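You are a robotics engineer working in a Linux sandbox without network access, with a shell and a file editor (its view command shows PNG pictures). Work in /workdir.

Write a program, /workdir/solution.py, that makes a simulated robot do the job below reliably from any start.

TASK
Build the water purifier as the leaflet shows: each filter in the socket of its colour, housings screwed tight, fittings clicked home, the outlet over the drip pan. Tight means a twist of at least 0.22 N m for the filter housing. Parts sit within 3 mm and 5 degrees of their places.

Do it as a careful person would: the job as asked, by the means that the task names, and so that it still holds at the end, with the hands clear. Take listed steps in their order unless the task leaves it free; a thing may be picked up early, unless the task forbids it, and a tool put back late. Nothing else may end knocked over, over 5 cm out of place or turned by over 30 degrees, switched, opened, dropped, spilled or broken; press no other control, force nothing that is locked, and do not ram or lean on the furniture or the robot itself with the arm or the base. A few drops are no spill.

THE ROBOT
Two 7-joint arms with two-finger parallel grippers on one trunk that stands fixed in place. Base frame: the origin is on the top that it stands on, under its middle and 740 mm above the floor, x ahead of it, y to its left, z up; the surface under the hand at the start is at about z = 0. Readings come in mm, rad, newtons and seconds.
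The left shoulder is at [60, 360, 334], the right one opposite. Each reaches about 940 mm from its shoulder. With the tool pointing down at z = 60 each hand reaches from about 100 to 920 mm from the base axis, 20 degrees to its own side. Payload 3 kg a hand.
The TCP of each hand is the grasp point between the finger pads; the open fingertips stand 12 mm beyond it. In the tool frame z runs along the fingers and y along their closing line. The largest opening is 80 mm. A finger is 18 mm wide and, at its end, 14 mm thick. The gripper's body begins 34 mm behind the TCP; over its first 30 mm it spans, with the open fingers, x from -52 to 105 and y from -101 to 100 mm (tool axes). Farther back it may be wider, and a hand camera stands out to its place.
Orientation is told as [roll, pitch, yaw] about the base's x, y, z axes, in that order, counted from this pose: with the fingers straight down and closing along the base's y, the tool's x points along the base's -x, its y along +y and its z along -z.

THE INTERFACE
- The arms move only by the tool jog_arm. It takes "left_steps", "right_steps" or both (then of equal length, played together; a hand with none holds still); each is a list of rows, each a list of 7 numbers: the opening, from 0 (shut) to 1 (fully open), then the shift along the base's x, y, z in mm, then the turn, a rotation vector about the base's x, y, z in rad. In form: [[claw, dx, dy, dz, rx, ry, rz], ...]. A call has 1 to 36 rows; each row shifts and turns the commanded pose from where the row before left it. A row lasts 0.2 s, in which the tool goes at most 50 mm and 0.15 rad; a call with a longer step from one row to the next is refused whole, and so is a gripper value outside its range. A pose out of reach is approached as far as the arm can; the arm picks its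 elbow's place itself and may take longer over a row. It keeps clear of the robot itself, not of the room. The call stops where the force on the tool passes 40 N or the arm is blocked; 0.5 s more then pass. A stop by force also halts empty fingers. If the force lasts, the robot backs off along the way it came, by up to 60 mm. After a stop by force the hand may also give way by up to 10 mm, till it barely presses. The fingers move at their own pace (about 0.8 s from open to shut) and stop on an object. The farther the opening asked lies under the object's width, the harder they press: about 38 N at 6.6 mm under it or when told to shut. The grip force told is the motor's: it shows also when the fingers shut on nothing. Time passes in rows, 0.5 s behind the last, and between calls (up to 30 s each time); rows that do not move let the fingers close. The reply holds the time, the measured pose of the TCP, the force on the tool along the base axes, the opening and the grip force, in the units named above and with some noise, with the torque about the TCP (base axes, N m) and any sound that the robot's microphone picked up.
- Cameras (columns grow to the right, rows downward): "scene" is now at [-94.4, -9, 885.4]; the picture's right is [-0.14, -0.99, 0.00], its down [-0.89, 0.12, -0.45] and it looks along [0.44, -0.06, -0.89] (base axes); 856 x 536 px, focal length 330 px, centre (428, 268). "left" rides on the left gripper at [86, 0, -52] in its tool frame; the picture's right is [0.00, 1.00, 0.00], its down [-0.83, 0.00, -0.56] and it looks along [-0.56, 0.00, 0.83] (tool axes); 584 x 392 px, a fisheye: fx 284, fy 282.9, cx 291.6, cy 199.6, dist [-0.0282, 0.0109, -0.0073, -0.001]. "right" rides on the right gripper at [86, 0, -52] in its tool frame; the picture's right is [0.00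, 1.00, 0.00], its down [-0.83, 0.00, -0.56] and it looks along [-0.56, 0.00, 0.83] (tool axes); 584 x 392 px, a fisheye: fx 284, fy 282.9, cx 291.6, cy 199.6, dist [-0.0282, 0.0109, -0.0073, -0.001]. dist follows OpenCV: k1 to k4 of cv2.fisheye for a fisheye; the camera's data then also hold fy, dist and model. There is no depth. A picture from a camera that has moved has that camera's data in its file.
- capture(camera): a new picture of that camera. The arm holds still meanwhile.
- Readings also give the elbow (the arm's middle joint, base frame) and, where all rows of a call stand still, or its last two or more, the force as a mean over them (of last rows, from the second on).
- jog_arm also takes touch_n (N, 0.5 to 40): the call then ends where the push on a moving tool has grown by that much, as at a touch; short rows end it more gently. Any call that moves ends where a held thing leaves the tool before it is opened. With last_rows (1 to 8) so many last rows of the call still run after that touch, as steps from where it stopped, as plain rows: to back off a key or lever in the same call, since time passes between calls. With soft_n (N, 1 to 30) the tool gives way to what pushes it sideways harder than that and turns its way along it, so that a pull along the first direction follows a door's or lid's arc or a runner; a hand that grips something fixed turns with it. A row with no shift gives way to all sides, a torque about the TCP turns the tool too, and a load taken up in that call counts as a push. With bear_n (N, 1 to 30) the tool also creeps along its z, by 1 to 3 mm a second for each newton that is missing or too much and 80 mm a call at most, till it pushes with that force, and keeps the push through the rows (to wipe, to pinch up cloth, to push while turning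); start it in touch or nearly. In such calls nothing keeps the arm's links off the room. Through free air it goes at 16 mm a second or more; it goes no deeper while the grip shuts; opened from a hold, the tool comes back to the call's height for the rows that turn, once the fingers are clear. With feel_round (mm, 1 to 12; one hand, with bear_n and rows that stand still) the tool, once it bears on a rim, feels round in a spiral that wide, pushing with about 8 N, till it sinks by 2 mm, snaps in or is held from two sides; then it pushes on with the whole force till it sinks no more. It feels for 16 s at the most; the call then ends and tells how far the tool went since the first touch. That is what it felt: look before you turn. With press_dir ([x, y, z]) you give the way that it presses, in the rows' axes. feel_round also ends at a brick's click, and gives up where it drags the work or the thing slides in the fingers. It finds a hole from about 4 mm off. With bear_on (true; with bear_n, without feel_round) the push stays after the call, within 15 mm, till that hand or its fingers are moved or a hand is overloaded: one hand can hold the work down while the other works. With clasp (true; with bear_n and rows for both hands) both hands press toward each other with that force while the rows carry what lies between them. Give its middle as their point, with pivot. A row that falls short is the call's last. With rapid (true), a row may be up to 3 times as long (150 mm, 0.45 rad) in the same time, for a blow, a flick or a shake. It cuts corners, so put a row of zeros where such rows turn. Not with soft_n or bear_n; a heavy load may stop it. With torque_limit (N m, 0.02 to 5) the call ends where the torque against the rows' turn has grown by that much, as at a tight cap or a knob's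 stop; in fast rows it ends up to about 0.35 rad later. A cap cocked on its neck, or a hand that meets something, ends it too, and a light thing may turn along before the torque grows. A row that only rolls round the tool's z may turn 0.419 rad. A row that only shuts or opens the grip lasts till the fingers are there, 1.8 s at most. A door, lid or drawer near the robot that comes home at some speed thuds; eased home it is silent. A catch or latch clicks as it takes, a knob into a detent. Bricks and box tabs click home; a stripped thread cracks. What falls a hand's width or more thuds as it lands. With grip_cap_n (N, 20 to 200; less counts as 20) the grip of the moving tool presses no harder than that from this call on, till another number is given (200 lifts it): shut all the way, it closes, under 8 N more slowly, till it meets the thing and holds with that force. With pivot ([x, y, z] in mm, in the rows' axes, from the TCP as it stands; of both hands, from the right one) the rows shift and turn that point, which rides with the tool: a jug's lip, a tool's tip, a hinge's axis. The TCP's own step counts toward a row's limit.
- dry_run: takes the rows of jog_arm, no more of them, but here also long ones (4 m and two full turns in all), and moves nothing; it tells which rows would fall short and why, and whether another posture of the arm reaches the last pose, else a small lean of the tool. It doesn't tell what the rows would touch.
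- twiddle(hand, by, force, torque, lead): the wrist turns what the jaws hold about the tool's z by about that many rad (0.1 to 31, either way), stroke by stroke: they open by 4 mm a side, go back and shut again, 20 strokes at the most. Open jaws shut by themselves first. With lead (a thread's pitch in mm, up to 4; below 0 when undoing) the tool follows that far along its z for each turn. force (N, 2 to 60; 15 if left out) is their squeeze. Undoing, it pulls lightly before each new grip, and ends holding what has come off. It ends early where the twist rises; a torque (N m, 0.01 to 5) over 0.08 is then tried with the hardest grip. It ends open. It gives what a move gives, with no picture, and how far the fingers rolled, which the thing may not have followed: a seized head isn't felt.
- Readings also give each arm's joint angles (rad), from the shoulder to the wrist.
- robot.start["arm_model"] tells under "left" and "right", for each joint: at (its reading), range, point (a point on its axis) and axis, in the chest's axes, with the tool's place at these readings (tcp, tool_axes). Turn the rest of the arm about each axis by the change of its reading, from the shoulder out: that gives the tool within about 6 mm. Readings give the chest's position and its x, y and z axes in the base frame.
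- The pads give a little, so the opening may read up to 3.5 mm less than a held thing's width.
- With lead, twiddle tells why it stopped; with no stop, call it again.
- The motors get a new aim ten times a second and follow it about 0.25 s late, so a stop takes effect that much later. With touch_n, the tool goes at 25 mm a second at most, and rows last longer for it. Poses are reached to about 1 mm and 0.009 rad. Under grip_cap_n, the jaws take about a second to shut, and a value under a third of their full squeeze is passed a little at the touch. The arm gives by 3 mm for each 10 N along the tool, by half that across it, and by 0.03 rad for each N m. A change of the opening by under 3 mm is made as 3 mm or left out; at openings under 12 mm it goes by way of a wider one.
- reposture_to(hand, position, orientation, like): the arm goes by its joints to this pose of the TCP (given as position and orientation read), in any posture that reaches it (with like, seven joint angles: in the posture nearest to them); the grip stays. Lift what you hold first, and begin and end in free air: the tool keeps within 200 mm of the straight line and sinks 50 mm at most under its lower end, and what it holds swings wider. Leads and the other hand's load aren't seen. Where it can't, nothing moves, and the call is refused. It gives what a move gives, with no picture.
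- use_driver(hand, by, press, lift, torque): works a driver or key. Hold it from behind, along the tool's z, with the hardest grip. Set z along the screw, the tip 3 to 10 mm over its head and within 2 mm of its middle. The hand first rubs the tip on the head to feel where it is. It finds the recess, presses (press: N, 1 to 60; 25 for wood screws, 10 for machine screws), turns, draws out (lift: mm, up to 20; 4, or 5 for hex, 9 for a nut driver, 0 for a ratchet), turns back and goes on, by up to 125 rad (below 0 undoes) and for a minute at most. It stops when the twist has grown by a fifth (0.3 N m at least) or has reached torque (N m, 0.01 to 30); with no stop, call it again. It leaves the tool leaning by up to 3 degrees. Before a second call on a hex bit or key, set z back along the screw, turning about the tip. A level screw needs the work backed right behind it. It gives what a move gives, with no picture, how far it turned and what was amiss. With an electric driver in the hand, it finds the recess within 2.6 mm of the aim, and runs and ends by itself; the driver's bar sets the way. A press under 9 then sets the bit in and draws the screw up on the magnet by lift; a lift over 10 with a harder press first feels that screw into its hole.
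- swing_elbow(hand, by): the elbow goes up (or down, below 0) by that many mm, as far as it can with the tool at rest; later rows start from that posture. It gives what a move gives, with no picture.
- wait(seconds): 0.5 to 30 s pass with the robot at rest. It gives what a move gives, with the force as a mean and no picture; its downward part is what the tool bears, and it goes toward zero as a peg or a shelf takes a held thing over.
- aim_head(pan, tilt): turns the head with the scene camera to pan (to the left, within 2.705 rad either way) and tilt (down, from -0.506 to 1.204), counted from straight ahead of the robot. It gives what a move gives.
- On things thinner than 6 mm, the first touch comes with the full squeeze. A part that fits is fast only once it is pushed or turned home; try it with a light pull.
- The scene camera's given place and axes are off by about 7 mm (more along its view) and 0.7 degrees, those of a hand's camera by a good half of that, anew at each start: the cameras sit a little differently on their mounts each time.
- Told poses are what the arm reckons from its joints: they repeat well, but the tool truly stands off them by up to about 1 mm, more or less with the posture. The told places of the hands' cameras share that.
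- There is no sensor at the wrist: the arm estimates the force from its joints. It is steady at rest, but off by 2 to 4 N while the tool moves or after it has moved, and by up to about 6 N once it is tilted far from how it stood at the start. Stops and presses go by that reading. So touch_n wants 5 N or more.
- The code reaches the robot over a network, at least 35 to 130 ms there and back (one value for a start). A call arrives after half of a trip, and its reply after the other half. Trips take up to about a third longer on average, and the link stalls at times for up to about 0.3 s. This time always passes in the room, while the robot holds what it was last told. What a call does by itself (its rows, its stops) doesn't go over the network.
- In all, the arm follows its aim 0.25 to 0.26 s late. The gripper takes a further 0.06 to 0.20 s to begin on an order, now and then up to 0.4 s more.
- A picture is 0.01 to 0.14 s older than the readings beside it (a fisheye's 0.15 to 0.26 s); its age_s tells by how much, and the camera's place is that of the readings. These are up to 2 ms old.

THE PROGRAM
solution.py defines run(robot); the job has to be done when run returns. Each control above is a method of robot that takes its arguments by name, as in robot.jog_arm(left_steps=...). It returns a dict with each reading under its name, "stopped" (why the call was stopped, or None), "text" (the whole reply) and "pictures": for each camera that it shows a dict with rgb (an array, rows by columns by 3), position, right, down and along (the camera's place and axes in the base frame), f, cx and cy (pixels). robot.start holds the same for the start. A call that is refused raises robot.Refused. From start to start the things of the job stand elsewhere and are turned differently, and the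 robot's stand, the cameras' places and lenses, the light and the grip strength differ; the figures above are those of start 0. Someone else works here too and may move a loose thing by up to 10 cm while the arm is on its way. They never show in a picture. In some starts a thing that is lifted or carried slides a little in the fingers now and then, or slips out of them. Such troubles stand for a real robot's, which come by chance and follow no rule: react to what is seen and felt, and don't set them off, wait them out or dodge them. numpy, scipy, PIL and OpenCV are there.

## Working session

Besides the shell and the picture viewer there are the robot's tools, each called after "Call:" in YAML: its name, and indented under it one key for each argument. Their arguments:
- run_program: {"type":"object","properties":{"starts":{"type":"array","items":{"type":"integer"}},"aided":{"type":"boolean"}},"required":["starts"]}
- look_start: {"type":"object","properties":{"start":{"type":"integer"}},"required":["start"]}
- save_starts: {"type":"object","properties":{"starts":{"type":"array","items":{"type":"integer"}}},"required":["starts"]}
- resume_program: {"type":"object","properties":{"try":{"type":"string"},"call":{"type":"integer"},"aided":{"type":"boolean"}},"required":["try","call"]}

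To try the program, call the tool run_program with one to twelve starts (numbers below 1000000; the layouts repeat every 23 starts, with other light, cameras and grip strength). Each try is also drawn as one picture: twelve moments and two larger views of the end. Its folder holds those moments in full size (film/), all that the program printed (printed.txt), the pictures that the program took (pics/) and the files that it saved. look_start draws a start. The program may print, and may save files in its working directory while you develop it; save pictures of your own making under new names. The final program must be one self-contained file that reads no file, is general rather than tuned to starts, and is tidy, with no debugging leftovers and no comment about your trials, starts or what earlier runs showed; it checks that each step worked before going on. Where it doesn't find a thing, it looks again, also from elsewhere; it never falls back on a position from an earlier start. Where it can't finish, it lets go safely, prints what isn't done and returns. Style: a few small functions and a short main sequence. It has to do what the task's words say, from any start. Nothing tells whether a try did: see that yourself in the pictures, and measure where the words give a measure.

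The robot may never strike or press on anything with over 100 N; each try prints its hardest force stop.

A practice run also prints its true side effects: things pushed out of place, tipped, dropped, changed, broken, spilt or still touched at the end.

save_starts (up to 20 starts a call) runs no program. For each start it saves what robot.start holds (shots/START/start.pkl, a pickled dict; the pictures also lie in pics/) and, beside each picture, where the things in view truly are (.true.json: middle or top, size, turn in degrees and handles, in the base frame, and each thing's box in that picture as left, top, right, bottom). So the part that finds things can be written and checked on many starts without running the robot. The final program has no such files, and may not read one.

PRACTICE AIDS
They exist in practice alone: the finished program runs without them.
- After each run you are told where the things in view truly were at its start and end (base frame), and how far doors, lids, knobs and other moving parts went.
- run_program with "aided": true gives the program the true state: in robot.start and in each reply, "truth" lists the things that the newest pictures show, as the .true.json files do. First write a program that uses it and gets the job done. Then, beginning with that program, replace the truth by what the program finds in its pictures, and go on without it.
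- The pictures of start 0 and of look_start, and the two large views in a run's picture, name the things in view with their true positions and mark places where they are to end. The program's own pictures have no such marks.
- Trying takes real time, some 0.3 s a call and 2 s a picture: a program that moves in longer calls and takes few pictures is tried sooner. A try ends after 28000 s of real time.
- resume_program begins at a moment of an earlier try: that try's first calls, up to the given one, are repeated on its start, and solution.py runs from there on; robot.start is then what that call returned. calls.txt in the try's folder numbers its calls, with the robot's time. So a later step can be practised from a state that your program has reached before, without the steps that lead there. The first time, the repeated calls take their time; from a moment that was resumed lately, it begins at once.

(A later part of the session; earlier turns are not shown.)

```bash
cd /workdir; wc -l src/*.py
```

```text
    21 src/00_head.py
    39 src/05_dev.py
   116 src/10_geom.py
   110 src/20_arm.py
   135 src/30_kit.py
   100 src/35_view.py
   117 src/40_plan.py
   171 src/50_robot.py
   217 src/60_fit.py
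   139 src/65_find.py
   159 src/70_survey.py
   108 src/75_search.py
   114 src/80_choose.py
   136 src/85_handle.py
   132 src/88_seat.py
   171 src/90_build.py
  1985 total
```

```bash
cd /workdir; cat src/00_head.py src/05_dev.py src/10_geom.py src/20_arm.py src/30_kit.py
```

```text
import contextlib
import itertools
import re

import cv2
import numpy as np
from numpy.linalg import inv, norm
from scipy.spatial.distance import cdist
from scipy.spatial.transform import Rotation


class Trouble(Exception):
    """A step did not go as planned."""


class Blocked(Trouble):
    """No hand can get at a part, or bring it on."""

    def __init__(self, why, part):
        super().__init__(why)
        self.part = part
import pickle
COUNT = [0]; TAG = []
import os
def log(*a, **k): print(*a, **k, flush=True, **({'file': open('log.txt', 'a')} if '/runs/' in os.getcwd() else {}))
def dump(cell, name, reply, balls):
    COUNT[0] += 1
    pickle.dump(dict(name=name, reply=reply, balls=balls, reading=cell.reading, tag=TAG[:], base=cell.base.pose, parts=[(p.pose, p.seat) for p in cell.parts],
        loads={a.side: (cell.parts.index(a.load), a.held, a.hold) for a in cell.arms if a.load}, cams={n: (c.mount, c.woods) for n, c in cell.cameras.items()}), open(f'p{COUNT[0]:03d}.pkl', 'wb'))
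OFFERS = []
def p6(T): return np.r_[T[:3, 3], np.degrees(rotvec(T))]
def save(cell, name='state.pkl'):
    pickle.dump(dict(middle=cell.middle, base=cell.base.pose, leaflet=cell.leaflet.pose, parts=[(p.pose, p.seat) for p in cell.parts],
                     cams={n: (c.mount, c.woods) for n, c in cell.cameras.items()}), open(name, 'wb'))
def load(cell, name):
    s = pickle.load(open(name, 'rb')); cell.middle = s['middle']; cell.base.pose = s['base']; cell.bounds.append(walls(cell.middle))
    cell.leaflet.pose = s['leaflet']; cell.parts = [Thing(k.shape, p, 3, k) for k, (p, _) in zip(KIT, s['parts'])]
    for p, (_, seat) in zip(cell.parts, s['parts']): p.seat = seat
    for n, (m, w) in s['cams'].items(): cell.cameras[n].mount, cell.cameras[n].woods = m, w
TRUTH = []
def off(cell, part):
    """estimate minus truth, where the truth is told"""
    T = [t for t in TRUTH if norm(t['centre'] - part.middle) < 30]
    return 'err ' + str((part.middle - min(T, key=lambda t: norm(t['centre'] - part.middle))['centre']).round(1)) if T else ''
_dump = dump
def dump(cell, name, reply, balls):
    _dump(cell, name, reply, balls); TRUTH[:] = reply.get('truth') or []
def say(arm, tag, ref=None):
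    r = arm.cell.reading; lines = [l for l in r['text'].split('\n') if not l.startswith(('left', 'right', 'time', 'chest', 'head ', 'stopped'))]
    log('   ', tag, 't%.0f' % r['time'], p6(inv(ref) @ arm.tool @ arm.held) if ref is not None else '', 'F', arm.read('force'), 'M', arm.read('moment'), 'gap', arm.read('finger_gap'), r['stopped'], lines)
def truth_at(cell, seat, reach=25):
    for t in TRUTH:
        c = apply(inv(cell.base.pose @ seat), np.array([t['centre']], float))[0]
        if norm(c[:2]) < reach and 'base' not in t['name']: log('    truth', t['name'], c, 'yaw', t['yaw'], 'tilt', t['tilt'], t['foot_top_z'])
def note(cell, name, arguments):
    r = cell.reading; lines = [l for l in r['text'].split('\n') if l.startswith('heard')]
    if lines or r['stopped'] and 'as much as was asked' not in r['stopped']: log('    *', name, 't%.0f' % r['time'], (r['stopped'] or '')[:150], lines)
def base_off(cell, near):
    T = [t for t in TRUTH if 'base' in t['name']]
    return 'true ' + str((np.array(T[0]['centre'][:2]) - cell.base.pose[:2, 3]).round(1)) + ' %.1f' % ((T[0]['yaw'] - np.degrees(rotvec(cell.base.pose)[2]) + 90) % 180 - 90) if T else ''
# ---------------------------------------------------------------- frames

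def rot(axis, angle):
    """Rotation matrices about x, y or z (0, 1, 2), for one angle or an array of them."""
    angle = np.asarray(angle, float)
    R = np.zeros(angle.shape + (3, 3))
    j, k = (axis + 1) % 3, (axis + 2) % 3
    R[..., axis, axis] = 1
    R[..., j, j] = R[..., k, k] = np.cos(angle)
    R[..., k, j], R[..., j, k] = np.sin(angle), -np.sin(angle)
    return R


def frame(p=(0, 0, 0), R=np.eye(3)):
    p, R = np.asarray(p, float), np.asarray(R, float)
    T = np.zeros(np.broadcast_shapes(p.shape[:-1], R.shape[:-2]) + (4, 4))
    T[..., :3, :3], T[..., :3, 3], T[..., 3, 3] = R, p, 1
    return T


def shift(x=0., y=0., z=0.):
    return frame((x, y, z))


def turn(axis, angle):
    return frame(R=rot(axis, angle))


def nudge(v):
    """The frame of a shift and a rotation vector, six numbers."""
    return frame(v[:3], cv2.Rodrigues(np.array(v[3:6], float))[0])


def rotvec(R):
    return Rotation.from_matrix(R[..., :3, :3]).as_rotvec()


def apply(T, points):
    return points @ np.swapaxes(T[..., :3, :3], -1, -2) + T[..., None, :3, 3]


def unit(v):
    return v / (norm(v, axis=-1, keepdims=True) + 1e-12)


# ---------------------------------------------------------------- shapes

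class Solid:
    """A box or a turned body: its distance field, and samples of its edges.

    An edge sample is a row of point, tangent, the normals of the two faces, and a flag for a sharp crease."""

    def __init__(self, colour, at, half, bore, edges, profile=None):
        self.colour, self.at, self.half, self.bore, self.profile = colour, at, np.array(half, float), bore, profile
        self.inverse = inv(at)
        self.edges = np.hstack([apply(at, edges[:, :3])]
                               + [edges[:, k:k + 3] @ at[:3, :3].T for k in (3, 6, 9)] + [edges[:, 12:]])

    def distance(self, points):
        p = apply(self.inverse, points)
        d = np.abs(p) - self.half
        if self.profile is not None:
            r = np.hypot(p[..., 0], p[..., 1])
            outer = r - np.interp(p[..., 2], self.profile[:, 1], self.profile[:, 0])
            d = np.stack([np.maximum(outer, self.bore - r) if self.bore else outer, d[..., 2]], -1)
        return norm(np.maximum(d, 0), axis=-1) + np.minimum(d.max(-1), 0)


def line_samples(a, b, n1, n2, sharp, step):
    count = max(1, round(norm(b - a) / step))
    points = a + np.outer((np.arange(count) + .5) / count, b - a)
    return np.hstack([points, np.tile([*unit(b - a), *n1, *n2, sharp], (count, 1))])


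def box(colour, low, high, at=np.eye(4), step=2.):
    half, axes, edges = np.subtract(high, low) / 2, np.eye(3), []
    for i, s, t in itertools.product(range(3), (-1, 1), (-1, 1)):
        n1, n2 = s * axes[i - 1], t * axes[i - 2]
        middle, along = (n1 + n2) * half, axes[i] * half
        edges.append(line_samples(middle - along, middle + along, n1, n2, 1, step))
    return Solid(colour, at @ frame(np.add(low, high) / 2), half, 0, np.vstack(edges))


def lathe(colour, profile, at=np.eye(4), bore=0., step=2.):
    """A body turned about z from its outline: (radius, z) pairs from bottom to top."""
    profile = np.array(profile, float)
    middle = (profile[0, 1] + profile[-1, 1]) / 2
    profile[:, 1] -= middle
    loop = np.array([(r, 0, z) for r, z in [(bore, profile[0, 1]), *profile, (bore, profile[-1, 1])]])
    normals = np.cross([0, 1, 0], unit(np.roll(loop, -1, 0) - loop))
    facets = max(24, 2 * round(np.pi * profile[:, 0].max() / step))
    half_facet, edges = rot(2, np.pi / facets), []
    for i, (corner, n, before) in enumerate(zip(loop, normals, np.roll(normals, 1, 0))):
        if corner[0] > 0:
            edges.append([[*corner, 0, 1, 0, *before, *n, before @ n < .5]])
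            if 0 < i < len(profile) and abs(n[2]) < .9:
                edges.append(line_samples(corner, loop[i + 1], half_facet @ n, n @ half_facet, 0, step))
    edges = np.vstack(edges)
    round_about = [np.hstack([(edges[:, :12].reshape(-1, 4, 3) @ R.T).reshape(-1, 12), edges[:, 12:]])
                   for R in rot(2, np.arange(facets) * 2 * np.pi / facets)]
    radius = profile[:, 0].max()
    half = (radius, radius, profile[-1, 1])
    return Solid(colour, at @ shift(z=middle), half, bore, np.vstack(round_about), profile)


def rod(colour, a, b, radius):
    along = np.subtract(b, a)
    R = Rotation.align_vectors([along], [[0, 0, 1]])[0].as_matrix()
    return lathe(colour, [(radius, 0), (radius, norm(along))], frame(a, R))


def distance(shape, pose, points):
    """From the points to the nearest solid of a shape (a list of solids) that stands at pose."""
    local = apply(inv(pose), points)
    return np.min([solid.distance(local) for solid in shape], axis=0)



# ---------------------------------------------------------------- the arms' build

LIMITS = np.array([[-2.862, -1.727, -2.862, .105, -2.862, -.575, -3.647],
                   [2.862, 1.727, 2.862, 3.036, 2.862, 3.124, 2.076]])
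SHOULDER, UPPER_ARM, FOREARM, HAND = np.array([(60, -360, 334), (82.5, 0, 316), (-82.5, 0, 384), (-88, 0, 207)])
MIRROR = {'right': np.eye(4), 'left': np.diag([1., -1, 1, 1])}
DOWN = np.diag([-1., 1, -1, 1])
EASY = np.array([0, 0, 0, 2., 0, 1.1, 0])
PARKED = np.array([0, -.9, 0, 2.1, 0, 1.3, 0])
LINK_BALLS = [np.array(balls, float) for balls in (
    [(0, 0, -160, 66), (0, 0, -90, 66), (0, 62, 0, 68), (0, -62, 0, 68)],
    [(0, 0, 70, 68), (0, 0, 150, 64)],
    [(0, 0, 215, 62), (45, 0, 275, 66), (82.5, 52, 316, 62), (82.5, -52, 316, 62)],
    [(-50, 0, 50, 66), (-82.5, 0, 105, 60)],
    [(0, 0, -230, 58), (0, 35, -175, 50), (0, 75, -125, 38), (0, 88, -70, 40), (0, 80, 0, 54), (0, 30, 0, 54)],
    [(0, 0, 0, 52), (-45, 0, 0, 52), (-88, 0, -38, 48), (-88, 0, 20, 48), (-88, 0, 70, 48)])]


def link_frames(side, q):
    """The frames of the six links and of the tool, for one posture or a stack of them."""
    R = list(itertools.accumulate((rot(2 - i % 2, q[..., i]) for i in range(7)), np.matmul))
    elbow = SHOULDER + R[2] @ UPPER_ARM
    wrist = elbow + R[3] @ FOREARM
    origins = [SHOULDER, SHOULDER, SHOULDER, elbow, wrist, wrist, wrist + R[5] @ HAND]
    frames = [MIRROR[side] @ frame(p, axes) for p, axes in zip(origins, R)]
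    return frames[:6], frames[6] @ MIRROR[side]


def postures(side, tools, steps=48):
    """All postures for a stack of tool poses, found by stepping the last joint, and the pose that each is for."""
    tools = MIRROR[side] @ tools @ MIRROR[side]
    index = np.repeat(np.arange(len(tools)), steps)
    q7 = np.tile(np.linspace(*LIMITS[:, 6], steps), len(tools))
    R6 = tools[index, :3, :3] @ rot(2, -q7)
    v = np.einsum('nji,nj->ni', R6, SHOULDER - tools[index, :3, 3]) + HAND
    a, b = norm(UPPER_ARM), norm(FOREARM)
    with np.errstate(invalid='ignore'):
        q4 = np.arccos(((v ** 2).sum(1) - a * a - b * b) / (2 * a * b))
        q4 += np.arctan2(UPPER_ARM[0], UPPER_ARM[2]) - np.arctan2(FOREARM[0], FOREARM[2])
        u = -FOREARM - rot(1, -q4) @ UPPER_ARM
        spread = np.arccos(u[:, 2] / np.hypot(v[:, 0], v[:, 2]))
    found = []
    for bend in (spread, -spread):
        q6 = (np.arctan2(-v[:, 0], v[:, 2]) + bend + 1.8) % (2 * np.pi) - 1.8
        k = np.flatnonzero((q6 > LIMITS[0, 5]) & (q6 < LIMITS[1, 5]))
        w = np.einsum('nij,nj->ni', rot(1, q6[k]), v[k])
        q5 = np.angle(u[k, 0] * (w[:, 0] - 1j * w[:, 1]))
        R = R6[k] @ rot(1, -q6[k]) @ rot(2, -q5) @ rot(1, -q4[k])
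        for s in (1, -1):
            q1, q3 = np.arctan2(s * R[:, 1, 2], s * R[:, 0, 2]), np.arctan2(s * R[:, 2, 1], -s * R[:, 2, 0])
            found.append(np.c_[q1, s * np.arccos(R[:, 2, 2].clip(-1, 1)), q3, q4[k], q5, q6[k], q7[k], index[k]])
    found = np.vstack(found)
    found = found[leeway(found[:, :7]) > .08]
    return found[:, :7], found[:, 7].astype(int)


def leeway(q):
    return np.minimum(q - LIMITS[0], LIMITS[1] - q).min(-1)


def strain(q):
    """How awkward postures are: far from the easy one, near a joint's end or nearly stretched out."""
    return ((q - EASY) ** 2 @ [.1, .1, .25, .05, .15, .1, .05] + 30 * np.maximum(0, .35 - leeway(q)) ** 2
            + 20 * np.maximum(0, .9 - q[..., 3]) ** 2)


def hand_balls(opening):
    """Balls (x, y, z, radius) that fill the hand, in the tool frame."""
    grid, y = itertools.product, opening / 2
    fingers = [(x, side * (y + out), z, r) for side in (-1, 1) for xs, outs, z, r in (
        ((-7, 7), (2, 12), 10, 2), ((0,), (7,), 0, 9), ((0,), (10,), -14, 12), ((0,), (13,), -28, 13))
        for x, out in grid(xs, outs)]
    body = [*grid((-10, 10), np.linspace(-91, 91, 13), [-44], [10]), *grid([0], np.linspace(-80, 80, 7), [-62], [23]),
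            *grid([0], np.linspace(-76, 76, 5), [-86], [28]), (0, 0, -122, 46), *grid([0], (-62, 62), [-128], [30])]
    plug = [*grid([-48], (-13, 13), (-49, -77), [4]), (-36, 0, -63, 18)]
    camera = [(x, s, z, 3) for (x, z), s in grid(((102, -62), (92, -49), (78, -59), (88, -73)), (-10, 10))]
    return np.array(fingers + body + plug + camera + [(90, 0, -61, 14), (64, 0, -74, 12), (42, 0, -80, 12)], float)


def carry(T, balls):
    centres = apply(T, balls[..., :3])
    return np.concatenate([centres, np.broadcast_to(balls[..., 3:], centres.shape[:-1] + (1,))], -1)


def arm_balls(side, q, in_hand):
    """The balls of the links, from the shoulder out, and of the hand with its load."""
    links, tool = link_frames(side, q)
    return [carry(T, balls) for T, balls in zip(links, LINK_BALLS)] + [carry(tool, in_hand)]


def ball_gap(a, b):
    a, b = a[..., None, :], b[..., None, :, :]
    return (norm(a[..., :3] - b[..., :3], axis=-1) - a[..., 3] - b[..., 3]).min((-1, -2))


def follow(side, q, tools):
    """The postures nearest to q that reach the tool poses, and whether they do."""
    goal = MIRROR[side] @ tools @ MIRROR[side]
    for _ in range(8):
        links, tool = link_frames('right', q)
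        axes = np.stack([T[..., :3, 2 - i % 2] for i, T in enumerate(links + [tool])], -2)
        levers = np.stack([(tool - T)[..., :3, 3] for T in links + [tool]], -2)
        J = np.concatenate([np.cross(axes, levers) / 300, axes], -1)
        miss = np.concatenate([(goal - tool)[..., :3, 3] / 300, rotvec(goal @ inv(tool))], -1)
        yielding = J * np.clip(np.minimum(q - LIMITS[0], LIMITS[1] - q) / .4, .02, 1)[..., None] ** 2
        step = yielding @ np.linalg.solve(np.swapaxes(J, -1, -2) @ yielding + 1e-5 * np.eye(6), miss[..., None])
        q = q + step[..., 0] / np.maximum(1, 2 * np.abs(step).max(-2))
    return q, (norm(miss, axis=-1) < 1e-3) & (leeway(q) > .05)


# ---------------------------------------------------------------- the kit

WOOD, WHITE, DARK, BLUE, GREEN, BEIGE, CLEAR, STEEL = range(8)
CHROME = WOOD
TABLE = np.array([850, 1400])
TOP = 40
RIM = 62
SOCKETS = {'sediment': (-135, BEIGE), 'carbon': (-45, DARK), 'membrane': (45, BLUE), 'mineral': (135, GREEN)}
SEATS = [shift(x, 52, TOP) for x, _ in SOCKETS.values()]
JUMPER_SEATS = [shift(x, -8, TOP) for x in (-90, 0, 90)]
GAUGE_SEAT, KNOB_SEAT, OUTLET_SEAT, PAN_SEAT = (shift(x, y, TOP) for x, y in
                                                ((-140, -58), (-60, -58), (45, -58), (125, -61)))
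HALF_TURN = turn(2, [0, np.pi])
ALL_ROUND = turn(2, np.arange(24) * np.pi / 12)
QUARTER = np.pi / 2


def base_shape():
    pegs = [seat @ shift(x) for seat in JUMPER_SEATS for x in (-20, 20)] + [GAUGE_SEAT, KNOB_SEAT, OUTLET_SEAT]
    tray = [((36.3, -31.1, 0), (39.1, 31.1, 5)), ((14, 28.3, 0), (36.3, 31.1, 5)), ((-36.3, 28.3, 0), (-14, 31.1, 5))]
    return ([box(WHITE, (-189.4, -99.4, 2), (189.4, 99.4, TOP - 2), step=8)]
            + [lathe(colour, [(23.1, 0), (23.1, RIM - TOP)], seat, 18.5) for seat, (_, colour) in zip(SEATS, SOCKETS.values())]
            + [lathe(STEEL, [(4.5, 0), (4.5, 8.5)], peg) for peg in pegs]
            + [box(WHITE, low, high, PAN_SEAT @ T, 4) for low, high in tray for T in HALF_TURN])


def tip_depth(tilt):
    """How far the fingers' lowest corner lies under the TCP of a tilted hand."""
    return 12 * np.cos(tilt) + 9 * abs(np.sin(tilt))


def grasp(spin, tilt, height, back=0.):
    """A tool pose in a part's frame; with a positive tilt the hand leans so that its camera rises."""
    return turn(2, spin) @ shift(back * np.sign(tilt), 0, height) @ turn(1, tilt) @ DOWN


def low_grasps(spin, tips, tilts):
    """Grasps from above whose fingertips stay at the given height."""
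    return [grasp(spin, t, tips + tip_depth(t)) for t in np.radians(tilts)]


def side_grasps(spin, height, axis_height, tilts):
    """Grasps of a part that may lie on its side, drawn back so that the fingertips then clear the table."""
    return [grasp(spin, t, height, max(0, 2 + tip_depth(QUARTER - abs(t)) - axis_height)) for t in np.radians(tilts)]


def lying(height, slope=0.):
    return shift(z=height) @ turn(0, QUARTER + slope)


def lying_grasps(x, z, tilts):
    """Grasps from above of a lying jumper, with the fingers closing along its sockets."""
    return [inv(lying(9.5, .03)) @ T @ G for T in shift(x, -z) @ HALF_TURN for G in low_grasps(0, 2.5, tilts)]


def pinches(axis, *centres):
    """Grasps from every side, deep and shallow, that close along an axis (0, 1, 2) of a part about these points."""
    line = (turn(2, QUARTER), np.eye(4), turn(0, QUARTER))[axis]
    return [frame(centre) @ line @ turn(1, tilt) @ DOWN @ shift(z=-back)
            for centre in centres for tilt in np.radians(range(0, 360, 15)) for back in (1, 7)]


class Kind:
    """A sort of part: its shape, its turns that look alike, its usual and its spare grasps by their width in the jaws,
    its ways to rest, the squeeze in N that it takes, and the blur in mm with which a picture shows its foot in the hand."""

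    def __init__(self, name, shape, alike, usual, spare, rests=(), leans=(0,), squeeze=200, blur=2.5):
        self.name, self.shape, self.alike, self.leans = name, shape, alike, turn(0, leans)
        self.rests, self.squeeze, self.blur = np.array([np.eye(4), *rests]), squeeze, blur
        usual, spare = ([(width, G) for width, grasps in grips.items() for G in grasps if self.fits(width, G)]
                        for grips in (usual, spare))
        self.usual, (self.widths, self.grasps) = len(usual), map(np.array, zip(*usual, *spare))
        self.points = np.vstack([solid.edges[:, :3] for solid in shape])
        self.middle = (self.points.min(0) + self.points.max(0)) / 2
        points = self.points[np.unique(np.round(self.points / 14), axis=0, return_index=True)[1]]
        self.balls = np.c_[points, np.full(len(points), 3.)]

    def fits(self, width, grasp):
        hand = hand_balls(min(80, width + PLAY))
        return (distance(self.shape, inv(grasp), hand[:, :3]) > hand[:, 3] + 1).all()


def outlet_shape():
    bends = [(0, 26), (0, 111.5), (4.2, 121.8), (14.5, 126), (68, 126), (73, 124), (75, 119), (75, 109)]
    return ([lathe(WHITE, [(20.1, 0), (21.1, 1), (21.1, 12), (20.1, 13)]), lathe(WHITE, [(11, 13), (11, 23), (8, 26)])]
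            + [rod(STEEL, (x, 0, z), (u, 0, w), 3.7) for (x, z), (u, w) in zip(bends, bends[1:])])


PLAY = 15
TILTS = (0, -12, 15, -22, 30, -29, 42, 52)
BASE = base_shape()
LEAFLET = [box(WHITE, (-210, 0, 4), (210, 3, 301), turn(0, -.52), 8), box(WHITE, (-205, 15, 0), (205, 150, 21), step=40)]
GASKET = Kind('gasket', [lathe(DARK, [(27.5, 0), (28.5, 1), (28.5, 7), (27.5, 8)], bore=24)], ALL_ROUND,
              {4.8: [shift(y=y) @ G for y in (-25.3, 25.3) for G in low_grasps(0, 3.5, [0]) + low_grasps(0, 2.2, TILTS[1:])]},
              {4.8: pinches(1, (0, -25.3, 4), (0, 25.3, 4)), 8: pinches(2, (-25, 0, 4), (25, 0, 4))},
              squeeze=20, blur=2)
FILTERS = [Kind(name + ' filter', [lathe(WHITE, [(18, 0), (18, 15)]), lathe(colour, [(17, 15), (17, 94.3), (15.3, 96)])],
                ALL_ROUND, {34: side_grasps(0, 82, 17, (0, -20, 20, -40, 40, -60, 60, -90, 75, 90))},
                {34: pinches(1, (0, 0, 30), (0, 0, 55), (0, 0, 82))}, [lying(18, .01)])
           for name, (_, colour) in SOCKETS.items()]
HOUSING = Kind('housing', [lathe(CLEAR, [(26.6, 0), (26.6, 80)]), lathe(WHITE, [(28.7, 80), (28.7, 98.5), (26.2, 101)])], ALL_ROUND,
               {57: side_grasps(0, 90, 28, (0, -20, 20, -30, -40, -50, -60, -75, -90, -110, 45, 60, 75, 90, 110, 130)),
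                53: side_grasps(0, 50, 27, (-70, -90, -110, 70, 90, 110)) + side_grasps(0, 18, 27, (-90, -115, 90, 115))},
               {57: pinches(1, (0, 0, 90)), 53: pinches(1, (0, 0, 14), (0, 0, 38), (0, 0, 62))}, [lying(26.6, -.025)], blur=6)
JUMPER = Kind('jumper', [solid for x in (-20, 20) for solid in (
                  lathe(WHITE, [(9.5, 0), (9.5, 11.2)], shift(x), 5, 1.7), lathe(WHITE, [(8.5, 11.2), (8.5, 26.3), (5.3, 30)], shift(x), step=1.7))]
              + [rod(BLUE, (-11, 0, 20.4), (11, 0, 20.4), 5)], HALF_TURN,
              {57: [grasp(QUARTER, t, 19) for t in np.radians((0, -12, 12, -24))]
               + side_grasps(QUARTER, 21.5, 9.5, (-40, -45, -55, -70, -90, -112, 55, 60, 75, 90, 112, 130)),
               30: lying_grasps(20, 15, (0, -22, 22, 45)) + lying_grasps(-20, 15, (0, -22, 22, 45)), 10: lying_grasps(0, 20.4, [0])},
              {58: pinches(0, (0, 0, 15)), 18: pinches(1, (-20, 0, 15), (20, 0, 15)), 30: pinches(2, (-20, 0, 15), (20, 0, 15))},
              [lying(9.5, .03)], leans=(0, -.22, .22), squeeze=20, blur=1.2)
KNOB = Kind('knob', [lathe(BLUE, [(16, 0), (16, 9)], bore=5), lathe(BLUE, [(16, 9), (16, 17.5), (13.5, 20)])], ALL_ROUND,
            {32: low_grasps(0, 5, TILTS)}, {32: pinches(1, (0, 0, 10)), 20: pinches(2, (-5, 0, 10), (5, 0, 10))}, blur=2)
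GAUGE = Kind('gauge', [lathe(CHROME, [(11, 0), (11, 14)], bore=5), lathe(CHROME, [(20, 14), (20, 25)]), lathe(WHITE, [(19.7, 25), (19.7, 26)])],
             ALL_ROUND, {40: low_grasps(0, 10, TILTS) + [G @ shift(z=-6) for G in low_grasps(0, 12, (-35, 55))]},
             {40: pinches(1, (0, 0, 19)), 26: pinches(2, (0, 0, 13))})
PAN = Kind('drip pan', [box(STEEL, (-35.5, -27.5, 0), (35.5, 27.5, 2.8))]
           + [box(STEEL, low, (35.5, 27.5, 18), T) for low in ((-35.5, 24.7, 0), (32.7, -27.5, 0)) for T in HALF_TURN],
           HALF_TURN, {71: low_grasps(QUARTER, 7, TILTS), 55: low_grasps(0, 7, TILTS)},
           {71: pinches(0, (0, -14, 9), (0, 0, 9), (0, 14, 9)), 55: pinches(1, (-22, 0, 9), (0, 0, 9), (22, 0, 9))}, blur=2)
GRID = Kind('drip grid', [box(BLUE, (-31, 20, 0), (31, 23, 20), T) for T in HALF_TURN]
            + [box(BLUE, (x - 1.7, -20, 16), (x + 1.7, 20, 20)) for x in np.linspace(-29.3, 29.3, 8)],
            HALF_TURN, {62: low_grasps(QUARTER, 14, TILTS[:5]), 46: low_grasps(0, 14, TILTS[:5])},
            {62: pinches(0, (0, -14, 15), (0, 14, 15)), 46: pinches(1, (-18, 0, 12), (0, 0, 12), (18, 0, 12))}, blur=1.2)
OUTLET = Kind('outlet', outlet_shape(), HALF_TURN[:1],
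              {9: [T @ G for T in HALF_TURN for z in (55, 95) for G in side_grasps(QUARTER, z, 21.7 - z / 8, (-42, -55, -70, -90, 55, 70, 90))]
               + [grasp(spin, t, 123) for spin in (0, np.pi) for t in np.radians((0, -20, 20))]},
              {9: [T @ G for T in ALL_ROUND[::3] for G in pinches(1, (0, 0, 45), (0, 0, 80))[::2]]
               + [G @ T for T in HALF_TURN for axis in (1, 2) for G in pinches(axis, (40, 0, 126))[::2]]},
              [T @ lying(21.7, .125) @ T for T in HALF_TURN])
KIT = [GASKET] * 4 + FILTERS + [HOUSING] * 4 + [JUMPER] * 3 + [KNOB, GAUGE, PAN, GRID, OUTLET]
PLAINEST_FIRST = FILTERS + [GRID, KNOB, HOUSING, JUMPER, OUTLET, GAUGE, PAN, GASKET]
```

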